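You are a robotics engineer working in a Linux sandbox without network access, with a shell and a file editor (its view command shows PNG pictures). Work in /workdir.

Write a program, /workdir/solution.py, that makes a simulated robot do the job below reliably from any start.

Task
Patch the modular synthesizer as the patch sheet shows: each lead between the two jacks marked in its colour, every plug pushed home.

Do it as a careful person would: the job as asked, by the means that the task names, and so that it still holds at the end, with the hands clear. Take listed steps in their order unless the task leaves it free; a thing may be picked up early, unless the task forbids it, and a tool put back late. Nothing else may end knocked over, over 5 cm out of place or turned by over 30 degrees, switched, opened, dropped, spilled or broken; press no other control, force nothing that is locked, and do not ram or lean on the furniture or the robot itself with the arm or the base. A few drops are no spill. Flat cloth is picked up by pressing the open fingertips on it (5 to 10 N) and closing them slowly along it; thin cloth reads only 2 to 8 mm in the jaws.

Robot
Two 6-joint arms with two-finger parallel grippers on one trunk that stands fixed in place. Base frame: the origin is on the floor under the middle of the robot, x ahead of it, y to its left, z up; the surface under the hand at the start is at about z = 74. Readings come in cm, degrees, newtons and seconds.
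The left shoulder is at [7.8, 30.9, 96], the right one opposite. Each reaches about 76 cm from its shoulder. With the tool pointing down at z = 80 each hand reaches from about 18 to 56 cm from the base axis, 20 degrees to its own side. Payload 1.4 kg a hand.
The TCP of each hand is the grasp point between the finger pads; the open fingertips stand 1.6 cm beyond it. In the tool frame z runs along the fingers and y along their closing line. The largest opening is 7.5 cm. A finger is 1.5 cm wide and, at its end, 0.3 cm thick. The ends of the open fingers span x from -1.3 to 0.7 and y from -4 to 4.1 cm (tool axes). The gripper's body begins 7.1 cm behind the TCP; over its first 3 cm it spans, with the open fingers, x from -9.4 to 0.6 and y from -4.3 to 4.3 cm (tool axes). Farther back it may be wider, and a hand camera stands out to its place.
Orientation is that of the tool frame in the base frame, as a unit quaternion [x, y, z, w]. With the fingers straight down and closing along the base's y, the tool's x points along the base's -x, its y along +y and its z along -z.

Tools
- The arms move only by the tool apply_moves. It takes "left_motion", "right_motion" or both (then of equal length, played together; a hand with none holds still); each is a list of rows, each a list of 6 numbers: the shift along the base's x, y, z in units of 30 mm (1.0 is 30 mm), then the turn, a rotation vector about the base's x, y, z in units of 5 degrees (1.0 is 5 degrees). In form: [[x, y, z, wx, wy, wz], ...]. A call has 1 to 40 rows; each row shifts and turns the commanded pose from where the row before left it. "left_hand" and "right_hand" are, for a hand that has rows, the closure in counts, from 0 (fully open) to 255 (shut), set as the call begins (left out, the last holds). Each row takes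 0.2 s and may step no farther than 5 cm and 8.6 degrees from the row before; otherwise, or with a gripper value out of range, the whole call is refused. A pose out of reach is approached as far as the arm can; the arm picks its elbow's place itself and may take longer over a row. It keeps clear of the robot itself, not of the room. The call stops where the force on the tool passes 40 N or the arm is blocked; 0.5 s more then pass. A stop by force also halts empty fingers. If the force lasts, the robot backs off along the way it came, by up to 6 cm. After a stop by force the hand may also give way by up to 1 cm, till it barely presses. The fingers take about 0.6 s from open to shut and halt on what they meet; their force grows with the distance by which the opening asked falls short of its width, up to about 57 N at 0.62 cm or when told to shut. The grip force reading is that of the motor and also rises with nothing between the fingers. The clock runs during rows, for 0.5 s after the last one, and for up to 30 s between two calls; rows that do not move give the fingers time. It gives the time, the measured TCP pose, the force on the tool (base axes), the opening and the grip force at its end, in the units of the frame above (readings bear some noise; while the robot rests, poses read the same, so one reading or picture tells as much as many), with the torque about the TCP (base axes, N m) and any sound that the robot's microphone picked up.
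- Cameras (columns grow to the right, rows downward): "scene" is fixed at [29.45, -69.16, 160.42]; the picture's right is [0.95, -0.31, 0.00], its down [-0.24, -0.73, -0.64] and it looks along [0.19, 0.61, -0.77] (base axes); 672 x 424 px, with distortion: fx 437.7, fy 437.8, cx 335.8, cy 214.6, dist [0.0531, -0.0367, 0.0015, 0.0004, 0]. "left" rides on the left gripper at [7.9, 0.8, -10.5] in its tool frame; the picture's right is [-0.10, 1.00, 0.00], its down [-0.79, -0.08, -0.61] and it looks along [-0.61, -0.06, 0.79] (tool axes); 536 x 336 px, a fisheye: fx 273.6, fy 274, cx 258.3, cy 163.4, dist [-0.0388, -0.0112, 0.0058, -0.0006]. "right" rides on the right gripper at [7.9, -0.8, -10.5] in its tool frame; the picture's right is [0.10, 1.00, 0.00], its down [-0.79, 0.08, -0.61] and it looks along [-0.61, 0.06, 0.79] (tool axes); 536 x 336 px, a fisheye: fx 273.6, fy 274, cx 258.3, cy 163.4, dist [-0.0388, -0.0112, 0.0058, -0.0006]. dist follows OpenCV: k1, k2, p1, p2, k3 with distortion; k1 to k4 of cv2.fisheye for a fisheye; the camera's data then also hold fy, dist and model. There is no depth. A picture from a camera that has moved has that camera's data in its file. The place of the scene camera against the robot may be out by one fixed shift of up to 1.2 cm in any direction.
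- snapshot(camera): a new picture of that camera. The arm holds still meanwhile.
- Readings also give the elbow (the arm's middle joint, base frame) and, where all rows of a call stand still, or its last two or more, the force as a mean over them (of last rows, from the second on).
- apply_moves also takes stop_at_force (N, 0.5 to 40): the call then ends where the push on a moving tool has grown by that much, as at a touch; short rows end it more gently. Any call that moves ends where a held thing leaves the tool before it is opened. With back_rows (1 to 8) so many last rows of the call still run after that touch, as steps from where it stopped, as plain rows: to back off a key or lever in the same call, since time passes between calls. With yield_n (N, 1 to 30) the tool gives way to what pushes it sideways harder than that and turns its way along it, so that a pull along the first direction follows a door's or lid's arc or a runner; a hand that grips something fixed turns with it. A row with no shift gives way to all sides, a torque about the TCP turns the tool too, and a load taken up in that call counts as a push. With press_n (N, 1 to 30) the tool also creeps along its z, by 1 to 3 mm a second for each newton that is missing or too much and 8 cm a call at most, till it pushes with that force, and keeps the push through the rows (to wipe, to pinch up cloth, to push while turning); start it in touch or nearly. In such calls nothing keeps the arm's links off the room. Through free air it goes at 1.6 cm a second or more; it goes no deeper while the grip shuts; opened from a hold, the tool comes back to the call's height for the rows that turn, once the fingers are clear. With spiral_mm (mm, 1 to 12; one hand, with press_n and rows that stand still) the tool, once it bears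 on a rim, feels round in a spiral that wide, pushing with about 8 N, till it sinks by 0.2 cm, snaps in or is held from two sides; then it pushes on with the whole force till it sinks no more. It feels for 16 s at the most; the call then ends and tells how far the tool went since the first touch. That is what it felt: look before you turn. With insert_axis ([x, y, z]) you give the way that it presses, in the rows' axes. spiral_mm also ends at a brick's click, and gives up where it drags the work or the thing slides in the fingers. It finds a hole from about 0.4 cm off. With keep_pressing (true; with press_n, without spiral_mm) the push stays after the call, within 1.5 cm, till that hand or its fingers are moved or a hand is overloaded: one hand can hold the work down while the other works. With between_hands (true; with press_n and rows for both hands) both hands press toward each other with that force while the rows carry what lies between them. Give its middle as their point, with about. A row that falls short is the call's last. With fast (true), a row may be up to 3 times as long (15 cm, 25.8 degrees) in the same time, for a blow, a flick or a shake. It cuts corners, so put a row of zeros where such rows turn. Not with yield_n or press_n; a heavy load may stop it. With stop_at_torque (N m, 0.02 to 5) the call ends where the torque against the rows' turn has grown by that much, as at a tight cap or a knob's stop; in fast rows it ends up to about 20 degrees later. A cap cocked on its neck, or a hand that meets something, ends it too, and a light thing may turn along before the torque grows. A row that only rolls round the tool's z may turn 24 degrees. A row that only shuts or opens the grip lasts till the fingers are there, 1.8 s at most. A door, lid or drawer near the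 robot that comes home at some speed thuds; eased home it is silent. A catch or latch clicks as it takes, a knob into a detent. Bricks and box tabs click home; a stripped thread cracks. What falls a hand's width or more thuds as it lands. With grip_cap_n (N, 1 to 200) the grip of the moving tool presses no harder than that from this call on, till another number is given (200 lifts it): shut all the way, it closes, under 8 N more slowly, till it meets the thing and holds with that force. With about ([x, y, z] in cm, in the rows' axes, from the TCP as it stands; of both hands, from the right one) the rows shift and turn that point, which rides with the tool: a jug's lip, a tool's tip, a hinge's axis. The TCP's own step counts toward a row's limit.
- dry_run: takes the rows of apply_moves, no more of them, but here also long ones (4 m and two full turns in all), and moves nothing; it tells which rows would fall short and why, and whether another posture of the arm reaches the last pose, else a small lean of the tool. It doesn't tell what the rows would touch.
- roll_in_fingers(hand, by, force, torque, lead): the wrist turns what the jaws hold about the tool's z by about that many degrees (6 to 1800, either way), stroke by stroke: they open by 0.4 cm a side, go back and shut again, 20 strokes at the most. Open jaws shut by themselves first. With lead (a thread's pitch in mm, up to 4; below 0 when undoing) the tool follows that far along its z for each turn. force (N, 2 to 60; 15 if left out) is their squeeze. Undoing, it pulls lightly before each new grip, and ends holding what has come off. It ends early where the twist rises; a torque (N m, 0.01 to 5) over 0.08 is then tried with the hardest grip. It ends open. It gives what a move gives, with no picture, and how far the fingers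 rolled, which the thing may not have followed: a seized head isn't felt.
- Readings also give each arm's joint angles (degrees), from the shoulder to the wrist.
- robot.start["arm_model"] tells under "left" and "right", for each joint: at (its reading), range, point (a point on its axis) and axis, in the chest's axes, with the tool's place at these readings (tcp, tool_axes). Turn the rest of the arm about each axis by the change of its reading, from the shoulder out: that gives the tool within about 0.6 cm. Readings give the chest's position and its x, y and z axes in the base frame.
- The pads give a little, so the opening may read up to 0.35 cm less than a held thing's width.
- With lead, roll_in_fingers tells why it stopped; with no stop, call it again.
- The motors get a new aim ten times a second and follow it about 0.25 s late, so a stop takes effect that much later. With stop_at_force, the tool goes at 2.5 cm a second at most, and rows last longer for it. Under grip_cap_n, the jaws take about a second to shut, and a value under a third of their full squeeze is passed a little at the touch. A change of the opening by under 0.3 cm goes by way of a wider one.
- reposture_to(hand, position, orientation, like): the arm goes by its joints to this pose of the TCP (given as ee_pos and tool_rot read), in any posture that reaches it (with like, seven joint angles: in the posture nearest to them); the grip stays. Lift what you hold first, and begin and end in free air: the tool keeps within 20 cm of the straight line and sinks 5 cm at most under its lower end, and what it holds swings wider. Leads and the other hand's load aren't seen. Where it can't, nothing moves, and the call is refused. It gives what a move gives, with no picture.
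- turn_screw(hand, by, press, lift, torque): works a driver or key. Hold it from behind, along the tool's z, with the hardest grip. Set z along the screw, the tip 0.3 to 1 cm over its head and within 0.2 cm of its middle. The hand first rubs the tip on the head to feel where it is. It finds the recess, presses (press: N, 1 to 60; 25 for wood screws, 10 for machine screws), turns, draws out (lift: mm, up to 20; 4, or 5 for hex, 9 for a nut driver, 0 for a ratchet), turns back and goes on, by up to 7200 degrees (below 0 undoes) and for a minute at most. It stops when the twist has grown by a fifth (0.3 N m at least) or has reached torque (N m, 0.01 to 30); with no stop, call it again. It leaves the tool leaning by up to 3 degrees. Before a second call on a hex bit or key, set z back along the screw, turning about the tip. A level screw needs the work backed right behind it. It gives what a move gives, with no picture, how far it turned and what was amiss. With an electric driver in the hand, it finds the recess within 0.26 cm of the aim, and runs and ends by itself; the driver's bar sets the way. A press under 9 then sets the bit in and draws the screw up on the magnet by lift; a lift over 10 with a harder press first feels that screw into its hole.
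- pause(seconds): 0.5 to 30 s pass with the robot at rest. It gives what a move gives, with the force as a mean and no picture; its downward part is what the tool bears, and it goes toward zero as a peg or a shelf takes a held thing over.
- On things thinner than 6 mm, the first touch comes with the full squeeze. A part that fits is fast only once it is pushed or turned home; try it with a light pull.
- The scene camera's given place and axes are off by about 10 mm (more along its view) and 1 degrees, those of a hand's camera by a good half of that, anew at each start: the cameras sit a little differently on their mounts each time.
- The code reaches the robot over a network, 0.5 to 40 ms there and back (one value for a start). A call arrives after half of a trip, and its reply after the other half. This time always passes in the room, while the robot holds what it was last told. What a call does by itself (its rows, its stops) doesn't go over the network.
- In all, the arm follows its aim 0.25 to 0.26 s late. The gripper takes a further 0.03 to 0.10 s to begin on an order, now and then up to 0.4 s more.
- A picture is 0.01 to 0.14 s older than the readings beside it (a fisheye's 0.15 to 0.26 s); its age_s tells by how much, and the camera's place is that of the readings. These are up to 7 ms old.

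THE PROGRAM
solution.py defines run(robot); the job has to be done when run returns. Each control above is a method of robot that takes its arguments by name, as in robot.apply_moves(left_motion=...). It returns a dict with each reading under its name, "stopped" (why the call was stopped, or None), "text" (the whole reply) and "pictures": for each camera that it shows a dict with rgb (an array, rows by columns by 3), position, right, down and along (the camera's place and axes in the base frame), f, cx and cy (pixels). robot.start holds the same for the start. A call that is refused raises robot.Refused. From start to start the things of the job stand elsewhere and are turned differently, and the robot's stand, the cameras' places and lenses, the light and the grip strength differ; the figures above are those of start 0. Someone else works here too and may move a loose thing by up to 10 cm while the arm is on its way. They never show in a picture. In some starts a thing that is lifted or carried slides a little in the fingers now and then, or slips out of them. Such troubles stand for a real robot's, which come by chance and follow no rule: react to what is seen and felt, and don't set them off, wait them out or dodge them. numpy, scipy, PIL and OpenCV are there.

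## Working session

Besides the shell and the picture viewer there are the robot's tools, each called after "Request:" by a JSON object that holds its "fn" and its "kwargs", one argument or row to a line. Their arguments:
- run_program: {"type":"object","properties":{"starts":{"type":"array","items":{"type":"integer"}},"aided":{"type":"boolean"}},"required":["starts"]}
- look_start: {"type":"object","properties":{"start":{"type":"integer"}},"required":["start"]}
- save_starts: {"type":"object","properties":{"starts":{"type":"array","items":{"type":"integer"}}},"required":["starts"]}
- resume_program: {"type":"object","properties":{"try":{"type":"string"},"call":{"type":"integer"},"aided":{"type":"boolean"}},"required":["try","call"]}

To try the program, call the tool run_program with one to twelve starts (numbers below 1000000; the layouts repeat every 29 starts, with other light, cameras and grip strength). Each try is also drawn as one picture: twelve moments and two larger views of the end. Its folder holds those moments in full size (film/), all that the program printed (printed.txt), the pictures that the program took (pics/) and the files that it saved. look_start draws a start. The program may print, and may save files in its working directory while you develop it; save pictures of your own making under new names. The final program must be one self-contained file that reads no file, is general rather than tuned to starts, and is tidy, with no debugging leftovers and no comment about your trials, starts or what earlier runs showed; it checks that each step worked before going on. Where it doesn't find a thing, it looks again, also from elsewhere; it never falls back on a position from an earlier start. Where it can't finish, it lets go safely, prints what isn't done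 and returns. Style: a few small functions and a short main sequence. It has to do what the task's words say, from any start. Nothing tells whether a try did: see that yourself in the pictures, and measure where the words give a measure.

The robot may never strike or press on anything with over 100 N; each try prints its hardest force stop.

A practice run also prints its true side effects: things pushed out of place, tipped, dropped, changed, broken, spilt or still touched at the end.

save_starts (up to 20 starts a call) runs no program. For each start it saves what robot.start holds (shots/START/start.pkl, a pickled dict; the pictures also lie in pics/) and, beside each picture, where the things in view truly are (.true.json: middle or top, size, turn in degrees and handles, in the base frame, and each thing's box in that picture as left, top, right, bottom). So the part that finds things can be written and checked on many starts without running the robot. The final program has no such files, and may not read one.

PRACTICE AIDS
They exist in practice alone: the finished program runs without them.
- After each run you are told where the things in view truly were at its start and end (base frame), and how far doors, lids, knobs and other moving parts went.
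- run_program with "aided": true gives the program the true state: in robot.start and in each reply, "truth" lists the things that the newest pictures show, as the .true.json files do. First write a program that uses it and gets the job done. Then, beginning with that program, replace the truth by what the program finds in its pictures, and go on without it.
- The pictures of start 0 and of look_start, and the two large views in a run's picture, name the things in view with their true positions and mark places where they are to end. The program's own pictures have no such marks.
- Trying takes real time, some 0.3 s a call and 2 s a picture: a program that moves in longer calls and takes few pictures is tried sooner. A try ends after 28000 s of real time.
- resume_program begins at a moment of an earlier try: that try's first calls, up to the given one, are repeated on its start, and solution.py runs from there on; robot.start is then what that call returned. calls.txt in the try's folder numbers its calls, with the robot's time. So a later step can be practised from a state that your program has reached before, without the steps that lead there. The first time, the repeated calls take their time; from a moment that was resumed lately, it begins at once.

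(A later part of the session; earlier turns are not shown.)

View /workdir/tmp/m.png

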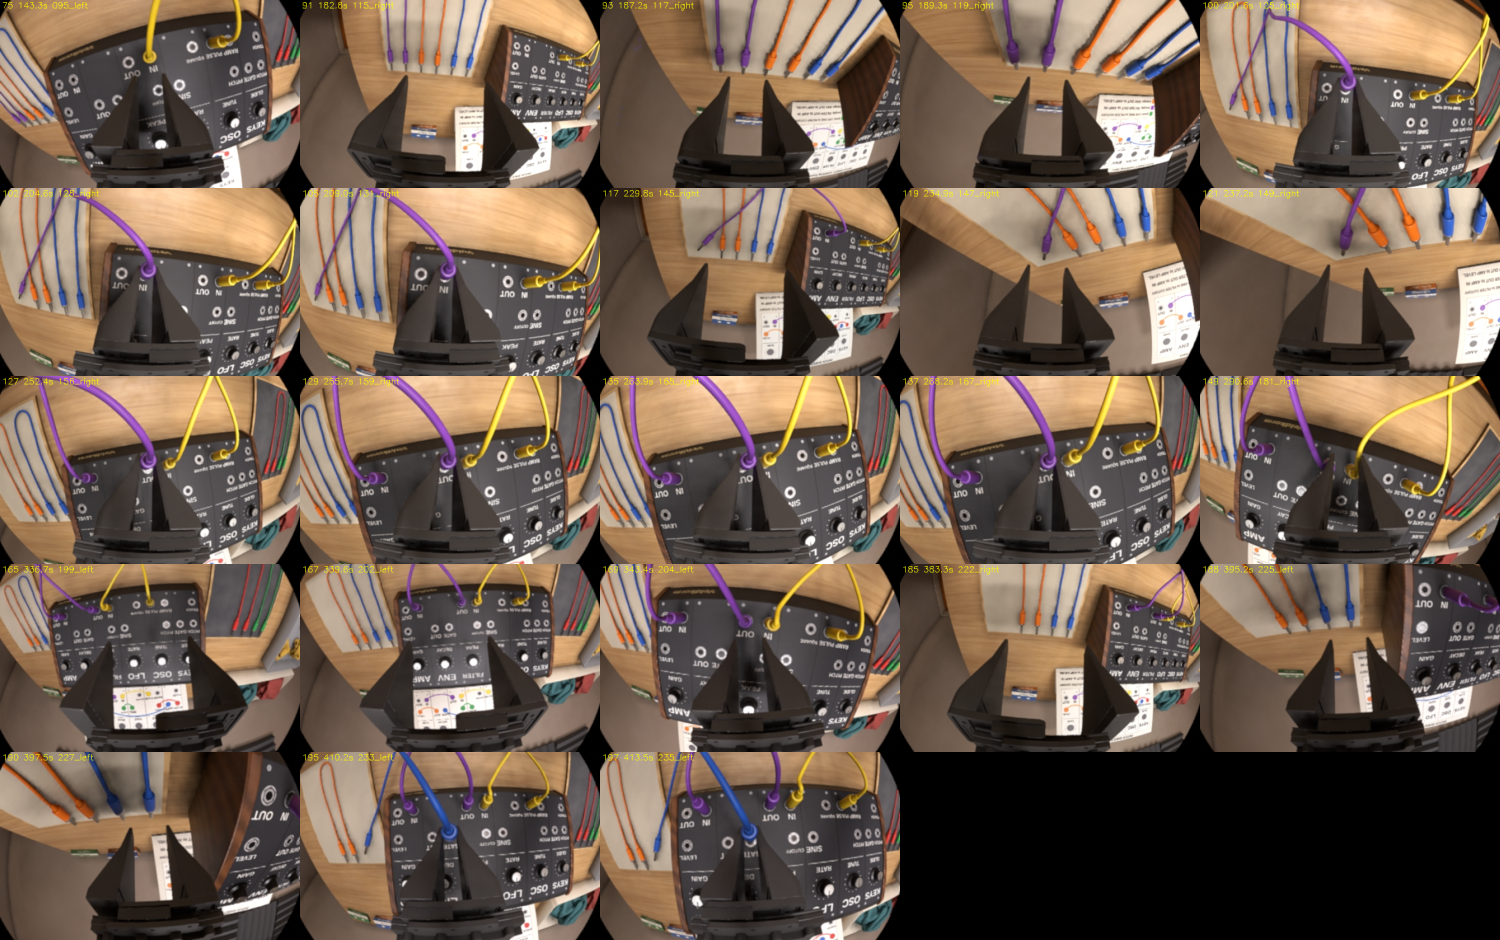

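```bash
cd /workdir && wc -l src/*.py
```

```text
  147 src/1_geometry.py
  212 src/2_vision.py
  131 src/3_plugs.py
  165 src/4_arm.py
  147 src/5_bench.py
  204 src/6_fetch.py
  302 src/7_job.py
   54 src/dbg.py
 1362 total
```

```bash
cd /workdir && cat src/7_job.py
```

```text
# ---------------------------------------------------------------- plugging in

def fit_held(view, colour, arm, grasp):
    """Fit the held plug, given the grasp that it was last thought to have.

    It is seen almost end-on, so many guesses are tried. One that is held high or far forward is likely to point down.
    """
    def merit(fit):
        seen = inv(fit.pose) @ arm.pose
        likely = PICK_PITCH + 0.7 + 20 * np.clip(0.95 - seen[2, 3], 0, 0.7) + 1.5 * max(seen[0, 3] - 1, 0)
        tilt = np.degrees(np.arcsin(seen[0, 2])) - likely
        return fit.closeness - 0.03 * abs(max(tilt, -7)) - 0.06 * min((seen - grasp)[0, 3] ** 2, 1)

    guesses = [arm.pose @ inv(CARRY_GRASP) @ shift((CARRY_GRASP - grasp)[0, 3] + along, 0, 0) @ turn(0, tilt, 0)
               for along, tilt in product((-1.8, -0.9, 0, 0.9), (-26, -21, -16, -11, -7, -3, 0, 3, 6, 10, 14))]
    return max((fit_plug(view, colour, guess, spread(1, 0.08, 0.3, 0.5, 0.7, 1), 0.6, arm, pale=True) for guess in guesses), key=merit)


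def watch_plug(bench, arm, colour, jack, roll, held=None):
    """See how the plug sits in the hand and where the jack's mouth is. What is hidden is taken to be as it last was."""
    if not arm.holds_plug():
        raise Trouble(f"the {colour} plug has slipped out")
    view = bench.look(arm)
    plug, _, share, _ = fit_held(view, colour, arm, CARRY_GRASP if held is None else inv(held))
    grasp = inv(plug) @ arm.pose  #DBG
    dbg("held", share, view.located, arm.width, grasp[:3, 3], np.degrees(np.arcsin(grasp[0, [2, 1]])), "tip", apply(inv(socket(view.panel, jack, roll)) @ plug, (TIP, 0, 0)), v=view, tool=arm.pose, plug=plug, colour=colour, width=arm.width)  #DBG
    if held is None and (share < 0.5 or not view.located):
        raise Trouble(f"the {colour} plug and its jack are not in sight")
    return inv(arm.pose) @ plug if held is None or share > 0.6 else held, socket(view.panel, jack, roll)


def tip_in(mouth, arm, held):
    """Where the held plug's tip is in a jack: its depth, and how far off the axis it is either way."""
    return apply(inv(mouth) @ arm.pose @ held, (TIP, 0, 0))


def has_entered(tip, rim):
    """Whether a tip is in its jack, given how deep the rim seems to be."""
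    return norm(tip[1:]) < 0.8 and tip[0] > max(rim + 0.5, 0.4) + 0.2 * ramp(norm(tip[1:]), 0.2, 0.4)


def feel_for_hole(arm, mouth, held):
    """Lean the tip on the jack's rim and stir it, steering it toward the middle, until it sinks."""
    tip, lean = tip_in(mouth, arm, held), np.array([5.0, 0, 0])
    goal, sunk = arm.solve(shift(*mouth[:3, :3] @ ((tip[0] + 0.8, 0, 0) - tip)) @ arm.pose), tip[0] + 0.6
    for force in (2.5, 3.2, 4):
        lean += (0.5, *np.clip(-4 * tip[1:], -1.5, 1.5))
        stir = [lean + (0, force * np.cos(angle), force * np.sin(angle)) for angle in np.arange(8) * np.pi / 4] + [lean]
        arm.aim_at(*(goal + arm.bias + arm.spring(goal, mouth[:3, 3], mouth[:3, :3] @ push) for push in stir), pace=4)
        tip = tip_in(mouth, arm, held)
        dbg("stir", force, tip)  #DBG
        if tip[0] > sunk:
            return


def poise(bench, arm, mouth, held, depth):
    """The tool that holds a plug so far from its jack, leaning it no more than the knobs and the arm's reach demand."""
    for lean in range(0, 15, 2):
        tool, deeper = (seated(mouth, depth + further, lean) @ inv(held) for further in (0, 2))
        if bench.clearance(deeper, LOOSE, False) > 0.6 and arm.reaches(tool, deeper, margin=3):
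            dbg("try" if depth > -2 else "poise", lean)  #DBG
            return tool
    raise Trouble("the hand cannot bring a plug to its jack")


def overhang(bench, jacks):
    """By how much the loop between two jacks reaches over the robot's plate."""
    span = JACKS[jacks[0]] - JACKS[jacks[1]]
    return PLATE_EDGE + LOOP - norm(span) ** 2 / 80 - apply(bench.panel, JACKS[jacks].mean(0))[0]


def carry(bench, colour, arm, jack, roll):
    """Lift the held plug straight off the ground and take it to its jack.

    It goes in front of the knobs, so low as to drag its lead little, unless its loop has to be lifted over the plate's edge.
    """
    if not arm.holds_plug():
        raise Trouble("a plug sits badly in the hand")
    tool, lifted = poise(bench, arm, socket(bench.panel, jack, roll), inv(CARRY_GRASP), -5), shift(0, 0, 6) @ arm.pose
    height, back, short = 98 if JACKS[jack, 1] else 92.5, np.clip(apply(inv(bench.level), lifted[:3, 3])[0] - 1, 0, 12), 2
    if any(overhang(bench, [first, jack]) > 0 for first in bench.jacks_with(colour)):
        height, back, short = 103, 0, -2
    start, end = shift(-back, 0, 0) @ at_height(lifted, height - 2) @ turn(0, 10, 0), shift(-short, 0, 0) @ at_height(tool, height)
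    arm.move(*straight(arm.pose, lifted, 3), start, *straight(start, end, 3), tool, pace=2.5)


def insert(bench, colour, arm, jack, roll):
    """Carry the plug over and guide its tip into the jack as far as it goes lightly. Gives the jack's mouth and the depth.

    A miss tells how deep the rim seems to be. The aim is then varied, most in the way that the plug may tilt in the fingers.
    """
    carry(bench, colour, arm, jack, roll)
    held, mouth = watch_plug(bench, arm, colour, jack, roll)
    rim = 0.12 + 0.6 * max(-inv(held)[0, 3], 0)
    for aside in (shift(0, y, z) for y, z in ((0, 0), (0, 0.3), (0, -0.3), (0, 0), (0, 0.65), (0.3, 0.15), (-0.3, 0.15))):
        arm.move(poise(bench, arm, mouth @ aside, held, min(rim, 0) - 0.55), pace=1.5)
        held, mouth = watch_plug(bench, arm, colour, jack, roll, held)
        arm.trim(apply(held, (TIP, 0, 0)), mouth @ aside)
        with suppress(Stopped):
            arm.move(shift(*(1.8 - tip_in(mouth, arm, held)[0]) * mouth[:3, 0]) @ arm.pose, touch=0.8)
        held, mouth = watch_plug(bench, arm, colour, jack, roll, held)
        if not arm.snapped and not has_entered(tip_in(mouth @ aside, arm, held), rim):
            rim = min(rim, tip_in(mouth, arm, held)[0])
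            with suppress(Stopped):
                feel_for_hole(arm, mouth @ aside, held)
            held, mouth = watch_plug(bench, arm, colour, jack, roll, held)
        tip = tip_in(mouth @ aside, arm, held)
        if arm.snapped or has_entered(tip, rim):
            return mouth, HOME if arm.snapped else np.clip(tip[0], 1.1, 2)
        arm.move(shift(*(-3 - tip[0]) * mouth[:3, 0]) @ arm.pose, touch=1.5)
        if arm.stopped:
            arm.renew_aim()
    raise Trouble(f"the {colour} plug does not find its jack")


def push(arm, colour, mouth, depth):
    """Take a plug that stands in its jack more from behind, so that the hand clears the knobs, and push it."""
    arm.move(seated(mouth, depth) @ PUSH_GRASP, pace=1.5)
    dbg("regrip", difference(arm.pose @ inv(PUSH_GRASP), seated(mouth, depth)))  #DBG
    arm.grip(0)
    if not arm.holds_plug():
        raise Trouble(f"the {colour} plug did not stay in its jack")
    start, inward = arm.pose, mouth[:3, 0]
    for force in (12, 16, 20, 24, 27):
        gone, home = (arm.pose - start)[:3, 3] @ inward, arm.snapped
        arm.press(shift(*(gone + 0.6) * inward) @ start, mouth[:3, 3], force * inward)
        dbg("push", force, arm.snapped, difference(arm.pose @ inv(PUSH_GRASP), seated(mouth, depth)), arm.force, arm.width)  #DBG
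        if home or arm.snapped and force >= 20:
            return


def release(arm):
    arm.aim_at(arm.joints, pace=3)
    arm.grip(LOOSE)


def reach_for(bench, arm, jack, roll):
    """Bring the open fingers just in front of a plug that stands in a jack. Gives the jack's mouth as seen from there."""
    plug = seated(socket(bench.panel, jack, roll), 2)
    bench.take(arm).move(plug @ shift(-12, 0, 4) @ PUSH_GRASP, plug @ shift(-2, 0, 2.5) @ PUSH_GRASP, pace=2.5, opening=LOOSE)
    view = bench.look(arm)
    dbg("reach_for", view.located, v=view)  #DBG
    return socket(view.panel, jack, roll)


def withdraw(arm):
    """Draw the open fingers off a plug in the panel, and upward off its lead."""
    plug = arm.pose @ inv(PUSH_GRASP)
    arm.move(plug @ shift(-2, 0, 2) @ PUSH_GRASP, plug @ shift(-13, 0, 4) @ PUSH_GRASP, pace=2.5)
    if arm.stopped:
        arm.renew_aim()


def push_home(arm, colour, mouth, depth):
    """Push a plug, with a fresh grip each time, until it is heard to snap in."""
    for depth in (depth, 1.9, 1.9, 1.9):
        push(arm, colour, mouth, depth)
        release(arm)
        if arm.snapped:
            return
    raise Trouble(f"the {colour} plug does not snap home")


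def raise_loop(bench, first, last):
    """If a lead's loop would hang onto the robot's plate, twist its last plug in the jack so that the loop stands up."""
    span, over = JACKS[first] - JACKS[last], overhang(bench, [first, last])
    if over < 0:
        return
    crowded = any(norm(JACKS[jack] - JACKS[last] - 2.9 * np.sign(span)) < 1 for jack in bench.plugged)
    rolls = np.sign(span[0]) * (np.arange(-20, 21, 10) if crowded else np.arange(-10, 51, 10))
    options = [(arm, [roll for roll in rolls if arm.reaches(seated(socket(bench.panel, last, roll), HOME) @ PUSH_GRASP)])
               for arm in (bench.busy, *bench.arms)]
    arm, rolls = max(options, key=lambda option: len(option[1]))
    if len(rolls) < 3:
        raise Trouble("a loop cannot be raised off the robot's plate")
    twist = (55 if JACKS[last, 1] else 95) + 10 * over
    mouth = reach_for(bench, arm, last, rolls[0])
    stroke = [seated(mouth, HOME) @ turn(roll - rolls[0], 0, 0) @ PUSH_GRASP for roll in rolls]
    dbg("twist", arm.side, rolls, twist)  #DBG
    way_back = stroke[:1]
    while twist > 15:
        poses = stroke[:round(twist / 10) + 1]
        arm.move(*way_back, pace=1.5)
        arm.grip(0)
        arm.move(*poses[1:], touch=1.5)
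        dbg("  twisted", arm.width, difference(arm.pose, poses[-1]), arm.force)  #DBG
        arm.press(poses[-1], mouth[:3, 3], 16 * mouth[:3, 0])
        release(arm)
        twist, way_back = twist - 10 * (len(poses) - 1), poses[::-1]
    withdraw(arm)


# ---------------------------------------------------------------- the job

def recover(bench):
    """After a step has failed, lay back any plug that is in the hand, and draw the hand away."""
    arm = bench.busy
    if arm.holds_plug(by_barrel=False) and arm.picked_at is not None:
        with suppress(Trouble, arm.robot.Refused):
            back_off(arm)
            lay_down(arm, shift(0, 0, 0.3) @ arm.picked_at)
    arm.picked_at, opening = None, max(LOOSE, arm.width + 0.6)
    for _ in range(3):
        with suppress(Trouble, arm.robot.Refused):
            arm.grip(opening)
            back_off(arm)
            return


def plug_in(bench, colour, routes):
    """Get one end of a lead home: a loose plug while a jack is free, else one that stands in its jack."""
    free = [route for route in routes if route[1] not in bench.plugged]
    route = fetch(bench, colour, free) if free else min(routes, key=lambda route: abs(route[2]))
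    if route is None:
        return
    arm, jack, _ = route
    arm.snapped = False
    mouth, depth = insert(bench, colour, *route) if free else (reach_for(bench, *route), 1.9)
    bench.plugged[jack], bench.tried, arm.picked_at = colour, [], None
    try:
        release(arm)
        push_home(arm, colour, mouth, depth)
    finally:
        if arm.snapped:
            bench.home.append(jack)
            dbg("HOME", colour, jack)  #DBG
    withdraw(arm)


def patch_lead(bench, colour, jacks):
    """Plug in both ends of a lead. Whenever a step fails, begin again from what is seen."""
    routes = [(arm, jack, roll_at(bench, arm, jack)) for arm in bench.arms for jack in jacks]
    bench.tried, bench.failed = [], None
    for _ in range(9):
        try:
            if bench.failed:
                check_plugs(bench)
            open_routes = [(arm, jack, roll) for arm, jack, roll in routes if roll is not None and jack not in bench.home]
            if not open_routes:
                if all(jack in bench.home for jack in jacks):
                    raise_loop(bench, *sorted(jacks, key=bench.home.index))
                return
            plug_in(bench, colour, open_routes)
            bench.failed = None
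        except Lost as trouble:
            print(trouble)
            dbg("TROUBLE", trouble)  #DBG
            return
        except (Trouble, bench.busy.robot.Refused) as trouble:
            print(trouble)
            dbg("TROUBLE", trouble)  #DBG
            bench.failed, bench.troubles = bench.busy, bench.troubles + 1
            if bench.troubles > 20:
                raise Hopeless("too many steps have failed") from trouble
            recover(bench)


def check_plugs(bench):
    """Look over the panel, and forget any plug that is no longer in its jack."""
    views = [view for view in (bench.look_at(7, aside) for aside in (7, -7)) if view]
    if not any(view.located for view in views):
        survey(bench, bench.busy)
        return
    for view in views: dbg("final", v=view)  #DBG
    for jack, colour in list(bench.plugged.items()):
        scores = [centre_plug(view, view.tint(colour, slack=4), seated(socket(view.panel, jack, 0), HOME), 0.3)[1] for view in views]
        dbg("  seen", colour, jack, np.array(scores))  #DBG
        if max(scores) < 0.2:
            dbg("CHECK", colour, jack, "gone")  #DBG
            del bench.plugged[jack]
            bench.home = [other for other in bench.home if other != jack]


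def unfinished(bench, patch):
    """The leads that are not home at both ends. Those for the lower row come first, and then those that lie nearest."""
    inner = {colour: abs(bench.aside(places[0])) for colour, places in bench.places.items()}
    return sorted((colour for colour, jacks in patch.items() if set(jacks) - set(bench.home)),
                  key=lambda colour: (JACKS[patch[colour], 1].min(), inner.get(colour, 99)))


def run(robot):
    bench, patch = Bench(robot), {}
    try:
        survey(bench, bench.left)
        patch = read_patch(bench)
        survey(bench, bench.right)
        find_leads(bench)
        for _ in range(3):
            for colour in unfinished(bench, patch):
                patch_lead(bench, colour, patch[colour])
            check_plugs(bench)
            if not unfinished(bench, patch):
                break
    except (Hopeless, Trouble, robot.Refused) as trouble:
        print(trouble)
        recover(bench)
    with suppress(Trouble, robot.Refused):
        bench.park(bench.busy)
    left_over = unfinished(bench, patch) if patch else ["all"]
    print(f"Not patched: {', '.join(left_over)}" if left_over else "Every lead is patched and home.")
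```

```bash
cd /workdir && cat src/4_arm.py
```

```text
# ---------------------------------------------------------------- the arms

class Arm:
    """One arm, steered by its joints so that their friction can be allowed for.

    Its errors are an offset of each joint's reading and a shift of its base. The sight of the panel tells them.
    """

    def __init__(self, robot, side):
        self.robot, self.side, start = robot, side, robot.start
        model, chest = start["arm_model"][side], frame(np.transpose(start["chest axes"]), start["chest position"])
        self.zero, self.limits, points, axes = (np.array(model[key], float)[JOINTS] for key in ("at", "range", "point", "axis"))
        self.points, self.axes = apply(chest, points), axes / norm(axes, axis=1, keepdims=True) @ chest[:3, :3].T
        self.home = chest @ frame(Rotation.from_matrix(np.transpose(model["tool_axes"])).as_matrix(), model["tcp"])
        self.limits[2, 0] = STRAIGHTEST_ELBOW
        self.outward = 1 if side == "left" else -1
        self.errors, self.doubt = np.zeros(9), spread(2, 1.5, 1.5, 2.5, 3.5, 2.5, 1.5, 1.5, 0.6)
        self.read(start)
        self.aim, self.drag, self.bias = self.joints, DRAG, np.zeros(6)
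        self.snapped, self.stopped, self.picked_at = False, False, None
        self.pictures = [start["pictures"][side]]
        axes = Rotation.from_matrix(np.transpose([self.pictures[0][key] for key in ("right", "down", "along")]))
        self.mount = inv(self.pose) @ frame(axes.as_matrix(), self.pictures[0]["position"])

    @property
    def pose(self):
        return self.chain(self.joints, self.errors)[0]

    def read(self, reply):
        self.joints, self.width = np.array(reply[self.side + "_joint angles"], float)[JOINTS], reply[self.side + "_width"]
        force = np.array(reply[self.side + "_wrist_force"])
        self.shaking = norm(force - reply.get(self.side + "_mean force", force)) > 3.5
        self.force = force  #DBG

    def chain(self, joints, errors=np.zeros(9)):
        """The tool's pose, and the joints' axes and a point on each, at these readings."""
        link, axes, points = shift(*errors[6:]), [], []
        for axis, point, angle in zip(self.axes, self.points, np.radians(joints + errors[:6] - self.zero)):
            axes.append(link[:3, :3] @ axis)
            points.append(apply(link, point))
            rotation = cv2.Rodrigues(axis * angle)[0]
            link = link @ frame(rotation, point - rotation @ point)
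        return link @ self.home, np.array(axes), np.array(points)

    def correct(self, pose, doubt):
        """Learn the errors from where the tool is seen to be (a Kalman filter). False if that is not credible."""
        errors, prior = self.errors, self.doubt + spread(*[0.12] * 6, 0.02, 0.02, 0.02)
        for _ in range(3):
            miss, slope = linearise(lambda errors: difference(self.chain(self.joints, errors)[0], pose), errors)
            miss = miss + slope @ (self.errors - errors)
            trust = inv(slope @ prior @ slope.T + doubt + spread(0.1, 0.1, 0.1, 0.3, 0.3, 0.3))
            errors = self.errors - prior @ slope.T @ trust @ miss
        dbg("  errors", self.side, errors, "miss", miss, "chi", miss @ trust @ miss)  #DBG
        if miss @ trust @ miss > 60:
            return False
        self.errors, self.doubt = errors, prior - prior @ slope.T @ trust @ slope @ prior
        return True

    def solve(self, pose, margin=1.5):
        """The joint readings that come nearest to a pose."""
        joints = np.array([heading(pose[:3, 3] - self.points[0]) * self.axes[0, 2], 30, 70, 40, 90, 0])
        for _ in range(30):
            tool, axes, points = self.chain(joints, self.errors)
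            miss = np.r_[pose[:3, 3] - tool[:3, 3], 20 * np.radians(rotation_vector(pose @ inv(tool)))]
            if norm(miss) < 0.003:
                break
            jacobian = np.c_[np.cross(axes, tool[:3, 3] - points), 20 * axes].T
            step = np.degrees(np.linalg.solve(jacobian.T @ jacobian + np.eye(6), jacobian.T @ miss))
            joints = self.within(joints + step * min(1, 25 / np.abs(step).max()), margin)
        return joints

    def within(self, joints, margin=0.5):
        return np.clip(joints, self.limits[:, 0] + margin, self.limits[:, 1] - margin)

    def reaches(self, *poses, margin=5):
        return all(norm(difference(self.chain(self.solve(pose, margin), self.errors)[0], pose)) < 0.05 for pose in poses)

    def rows(self, start, end, pace):
        """Rows that turn the joints evenly from one aim to another, by at most the pace (cm) each."""
        count = 1
        while True:
            poses = [self.chain(joints)[0] for joints in np.linspace(start, end, count + 1)]
            rows = np.array([np.r_[(after - before)[:3, 3] / 3, rotation_vector(after @ inv(before)) / 5]
                             for before, after in zip(poses, poses[1:])])
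            excess = max(norm(rows[:, :3], axis=1).max(), norm(rows[:, 3:], axis=1).max()) * 3 / pace
            if excess <= 1:
                return rows.tolist()
            count = int(np.ceil(count * excess))

    def send(self, rows, aim, opening=None):
        """Play rows that end at an aim, and let the arm come to rest."""
        hand = {} if opening is None else {self.side + "_hand": int(np.clip(round(255 - opening * 34.2), 0, 255))}
        rows = rows + [[0] * 6] * 2
        for first in range(0, len(rows), 40):
            reply = self.robot.apply_moves(**{self.side + "_motion": rows[first:first + 40]}, **hand)
            self.read(reply)
            self.snapped = (self.snapped or "snap" in reply["text"]) and "heard: pop" not in reply["text"]
            if reply["stopped"] or "out of reach" in reply["text"]:
                self.aim, self.stopped = self.joints, True
                raise Stopped(f"the {self.side} arm stopped short")
        self.aim = aim

    def aim_at(self, *aims, pace=1.5):
        aims = [self.aim, *map(self.within, aims)]
        self.send([row for start, end in zip(aims, aims[1:]) for row in self.rows(start, end, pace)], aims[-1])

    def renew_aim(self):
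        """Give the aim outright, since a stop leaves it only roughly known. For free air."""
        pose, self.stopped = self.chain(self.aim)[0], False
        self.read(self.robot.reposture_to(hand=self.side, position=pose[:3, 3].tolist(),
                                          orientation=Rotation.from_matrix(pose[:3, :3]).as_quat().tolist()))

    def move(self, *poses, pace=3.5, opening=None, touch=None):
        """Go through the poses, aiming each joint beyond its goal by as much as it will trail.

        A move that may end in a touch goes its last leg at that pace. The others teach how much the joints trail.
        """
        rows, aim, goal = [], self.aim, self.joints
        for pose in poses:
            start, goal = goal, self.solve(pose)
            way = np.sign(goal - start) * (np.abs(goal - start) > 0.06)
            lag = np.where(way == 0, aim - start, self.bias + way * self.drag)
            if np.abs(start + lag - aim).max() > 0.2:
                rows, aim = rows + self.rows(aim, self.within(start + lag), 4.5), self.within(start + lag)
            rows, aim = rows + self.rows(aim, self.within(goal + lag), pose is poses[-1] and touch or pace), self.within(goal + lag)
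        self.send(rows, aim, opening)
        if not touch:
            surprise = np.clip(goal - self.joints, -0.5, 0.5) * (np.abs(goal - start) > 0.3) / max(pace - 1.5, 1)
            self.bias, self.drag = self.bias + 0.2 * surprise, self.drag + 0.1 * way * surprise
        dbg("  move", self.side, len(rows), self.pose[:3, 3], "err", (self.pose - poses[-1])[:3, 3], rotation_vector(self.pose @ inv(poses[-1])), "dq", goal - start, "qerr", self.joints - goal, "F", self.force, "w", self.width, step=(self.side, pace, goal - start, aim - self.joints, self.joints - goal, touch))  #DBG

    def trim(self, point, line):
        """Bring a point of the tool onto the x axis of a frame by two wrist joints, which do not stick as the others do."""
        for _ in range(5):
            tool, axes, points = self.chain(self.joints, self.errors)
            miss = apply(inv(line) @ tool, point)[1:]
            dbg("  trim", miss, (self.aim - self.joints)[3:5])  #DBG
            if norm(miss) < 0.08:
                return
            step = np.zeros(6)
            step[3:5] = -np.degrees(np.linalg.solve((np.cross(axes, apply(tool, point) - points)[3:5] @ line[:3, 1:3]).T, miss))
            slack = np.maximum(0.6 * self.drag - np.sign(step) * (self.aim - self.joints - self.bias), 0)
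            self.aim_at(self.aim + (np.abs(step) > 0.1) * (np.clip(step, -3, 3) + np.sign(step) * slack))

    def spring(self, joints, point, force):
        """By how much the joints give when the tool bears a force at a point."""
        _, axes, points = self.chain(joints, self.errors)
        return np.degrees(np.cross(axes, (point - points) / 100) @ force / STIFFNESS)

    def press(self, pose, point, force):
        """Aim as far beyond a pose as makes a force at a point."""
        goal = self.solve(pose)
        self.aim_at(goal + self.bias + self.drag * np.clip(2 * (goal - self.joints), -1, 1) + self.spring(goal, point, force))

    def grip(self, opening):
        self.send([[0] * 6] * 2, self.aim, opening)

    def holds_plug(self, by_barrel=True):
        return (1.0 if by_barrel else 0.3) < self.width < 1.6

    def snapshot(self):
        for _ in range(3):
            if self.shaking:
                self.read(self.robot.pause(seconds=1))
        return self.robot.snapshot(camera=self.side)["pictures"][self.side]
```

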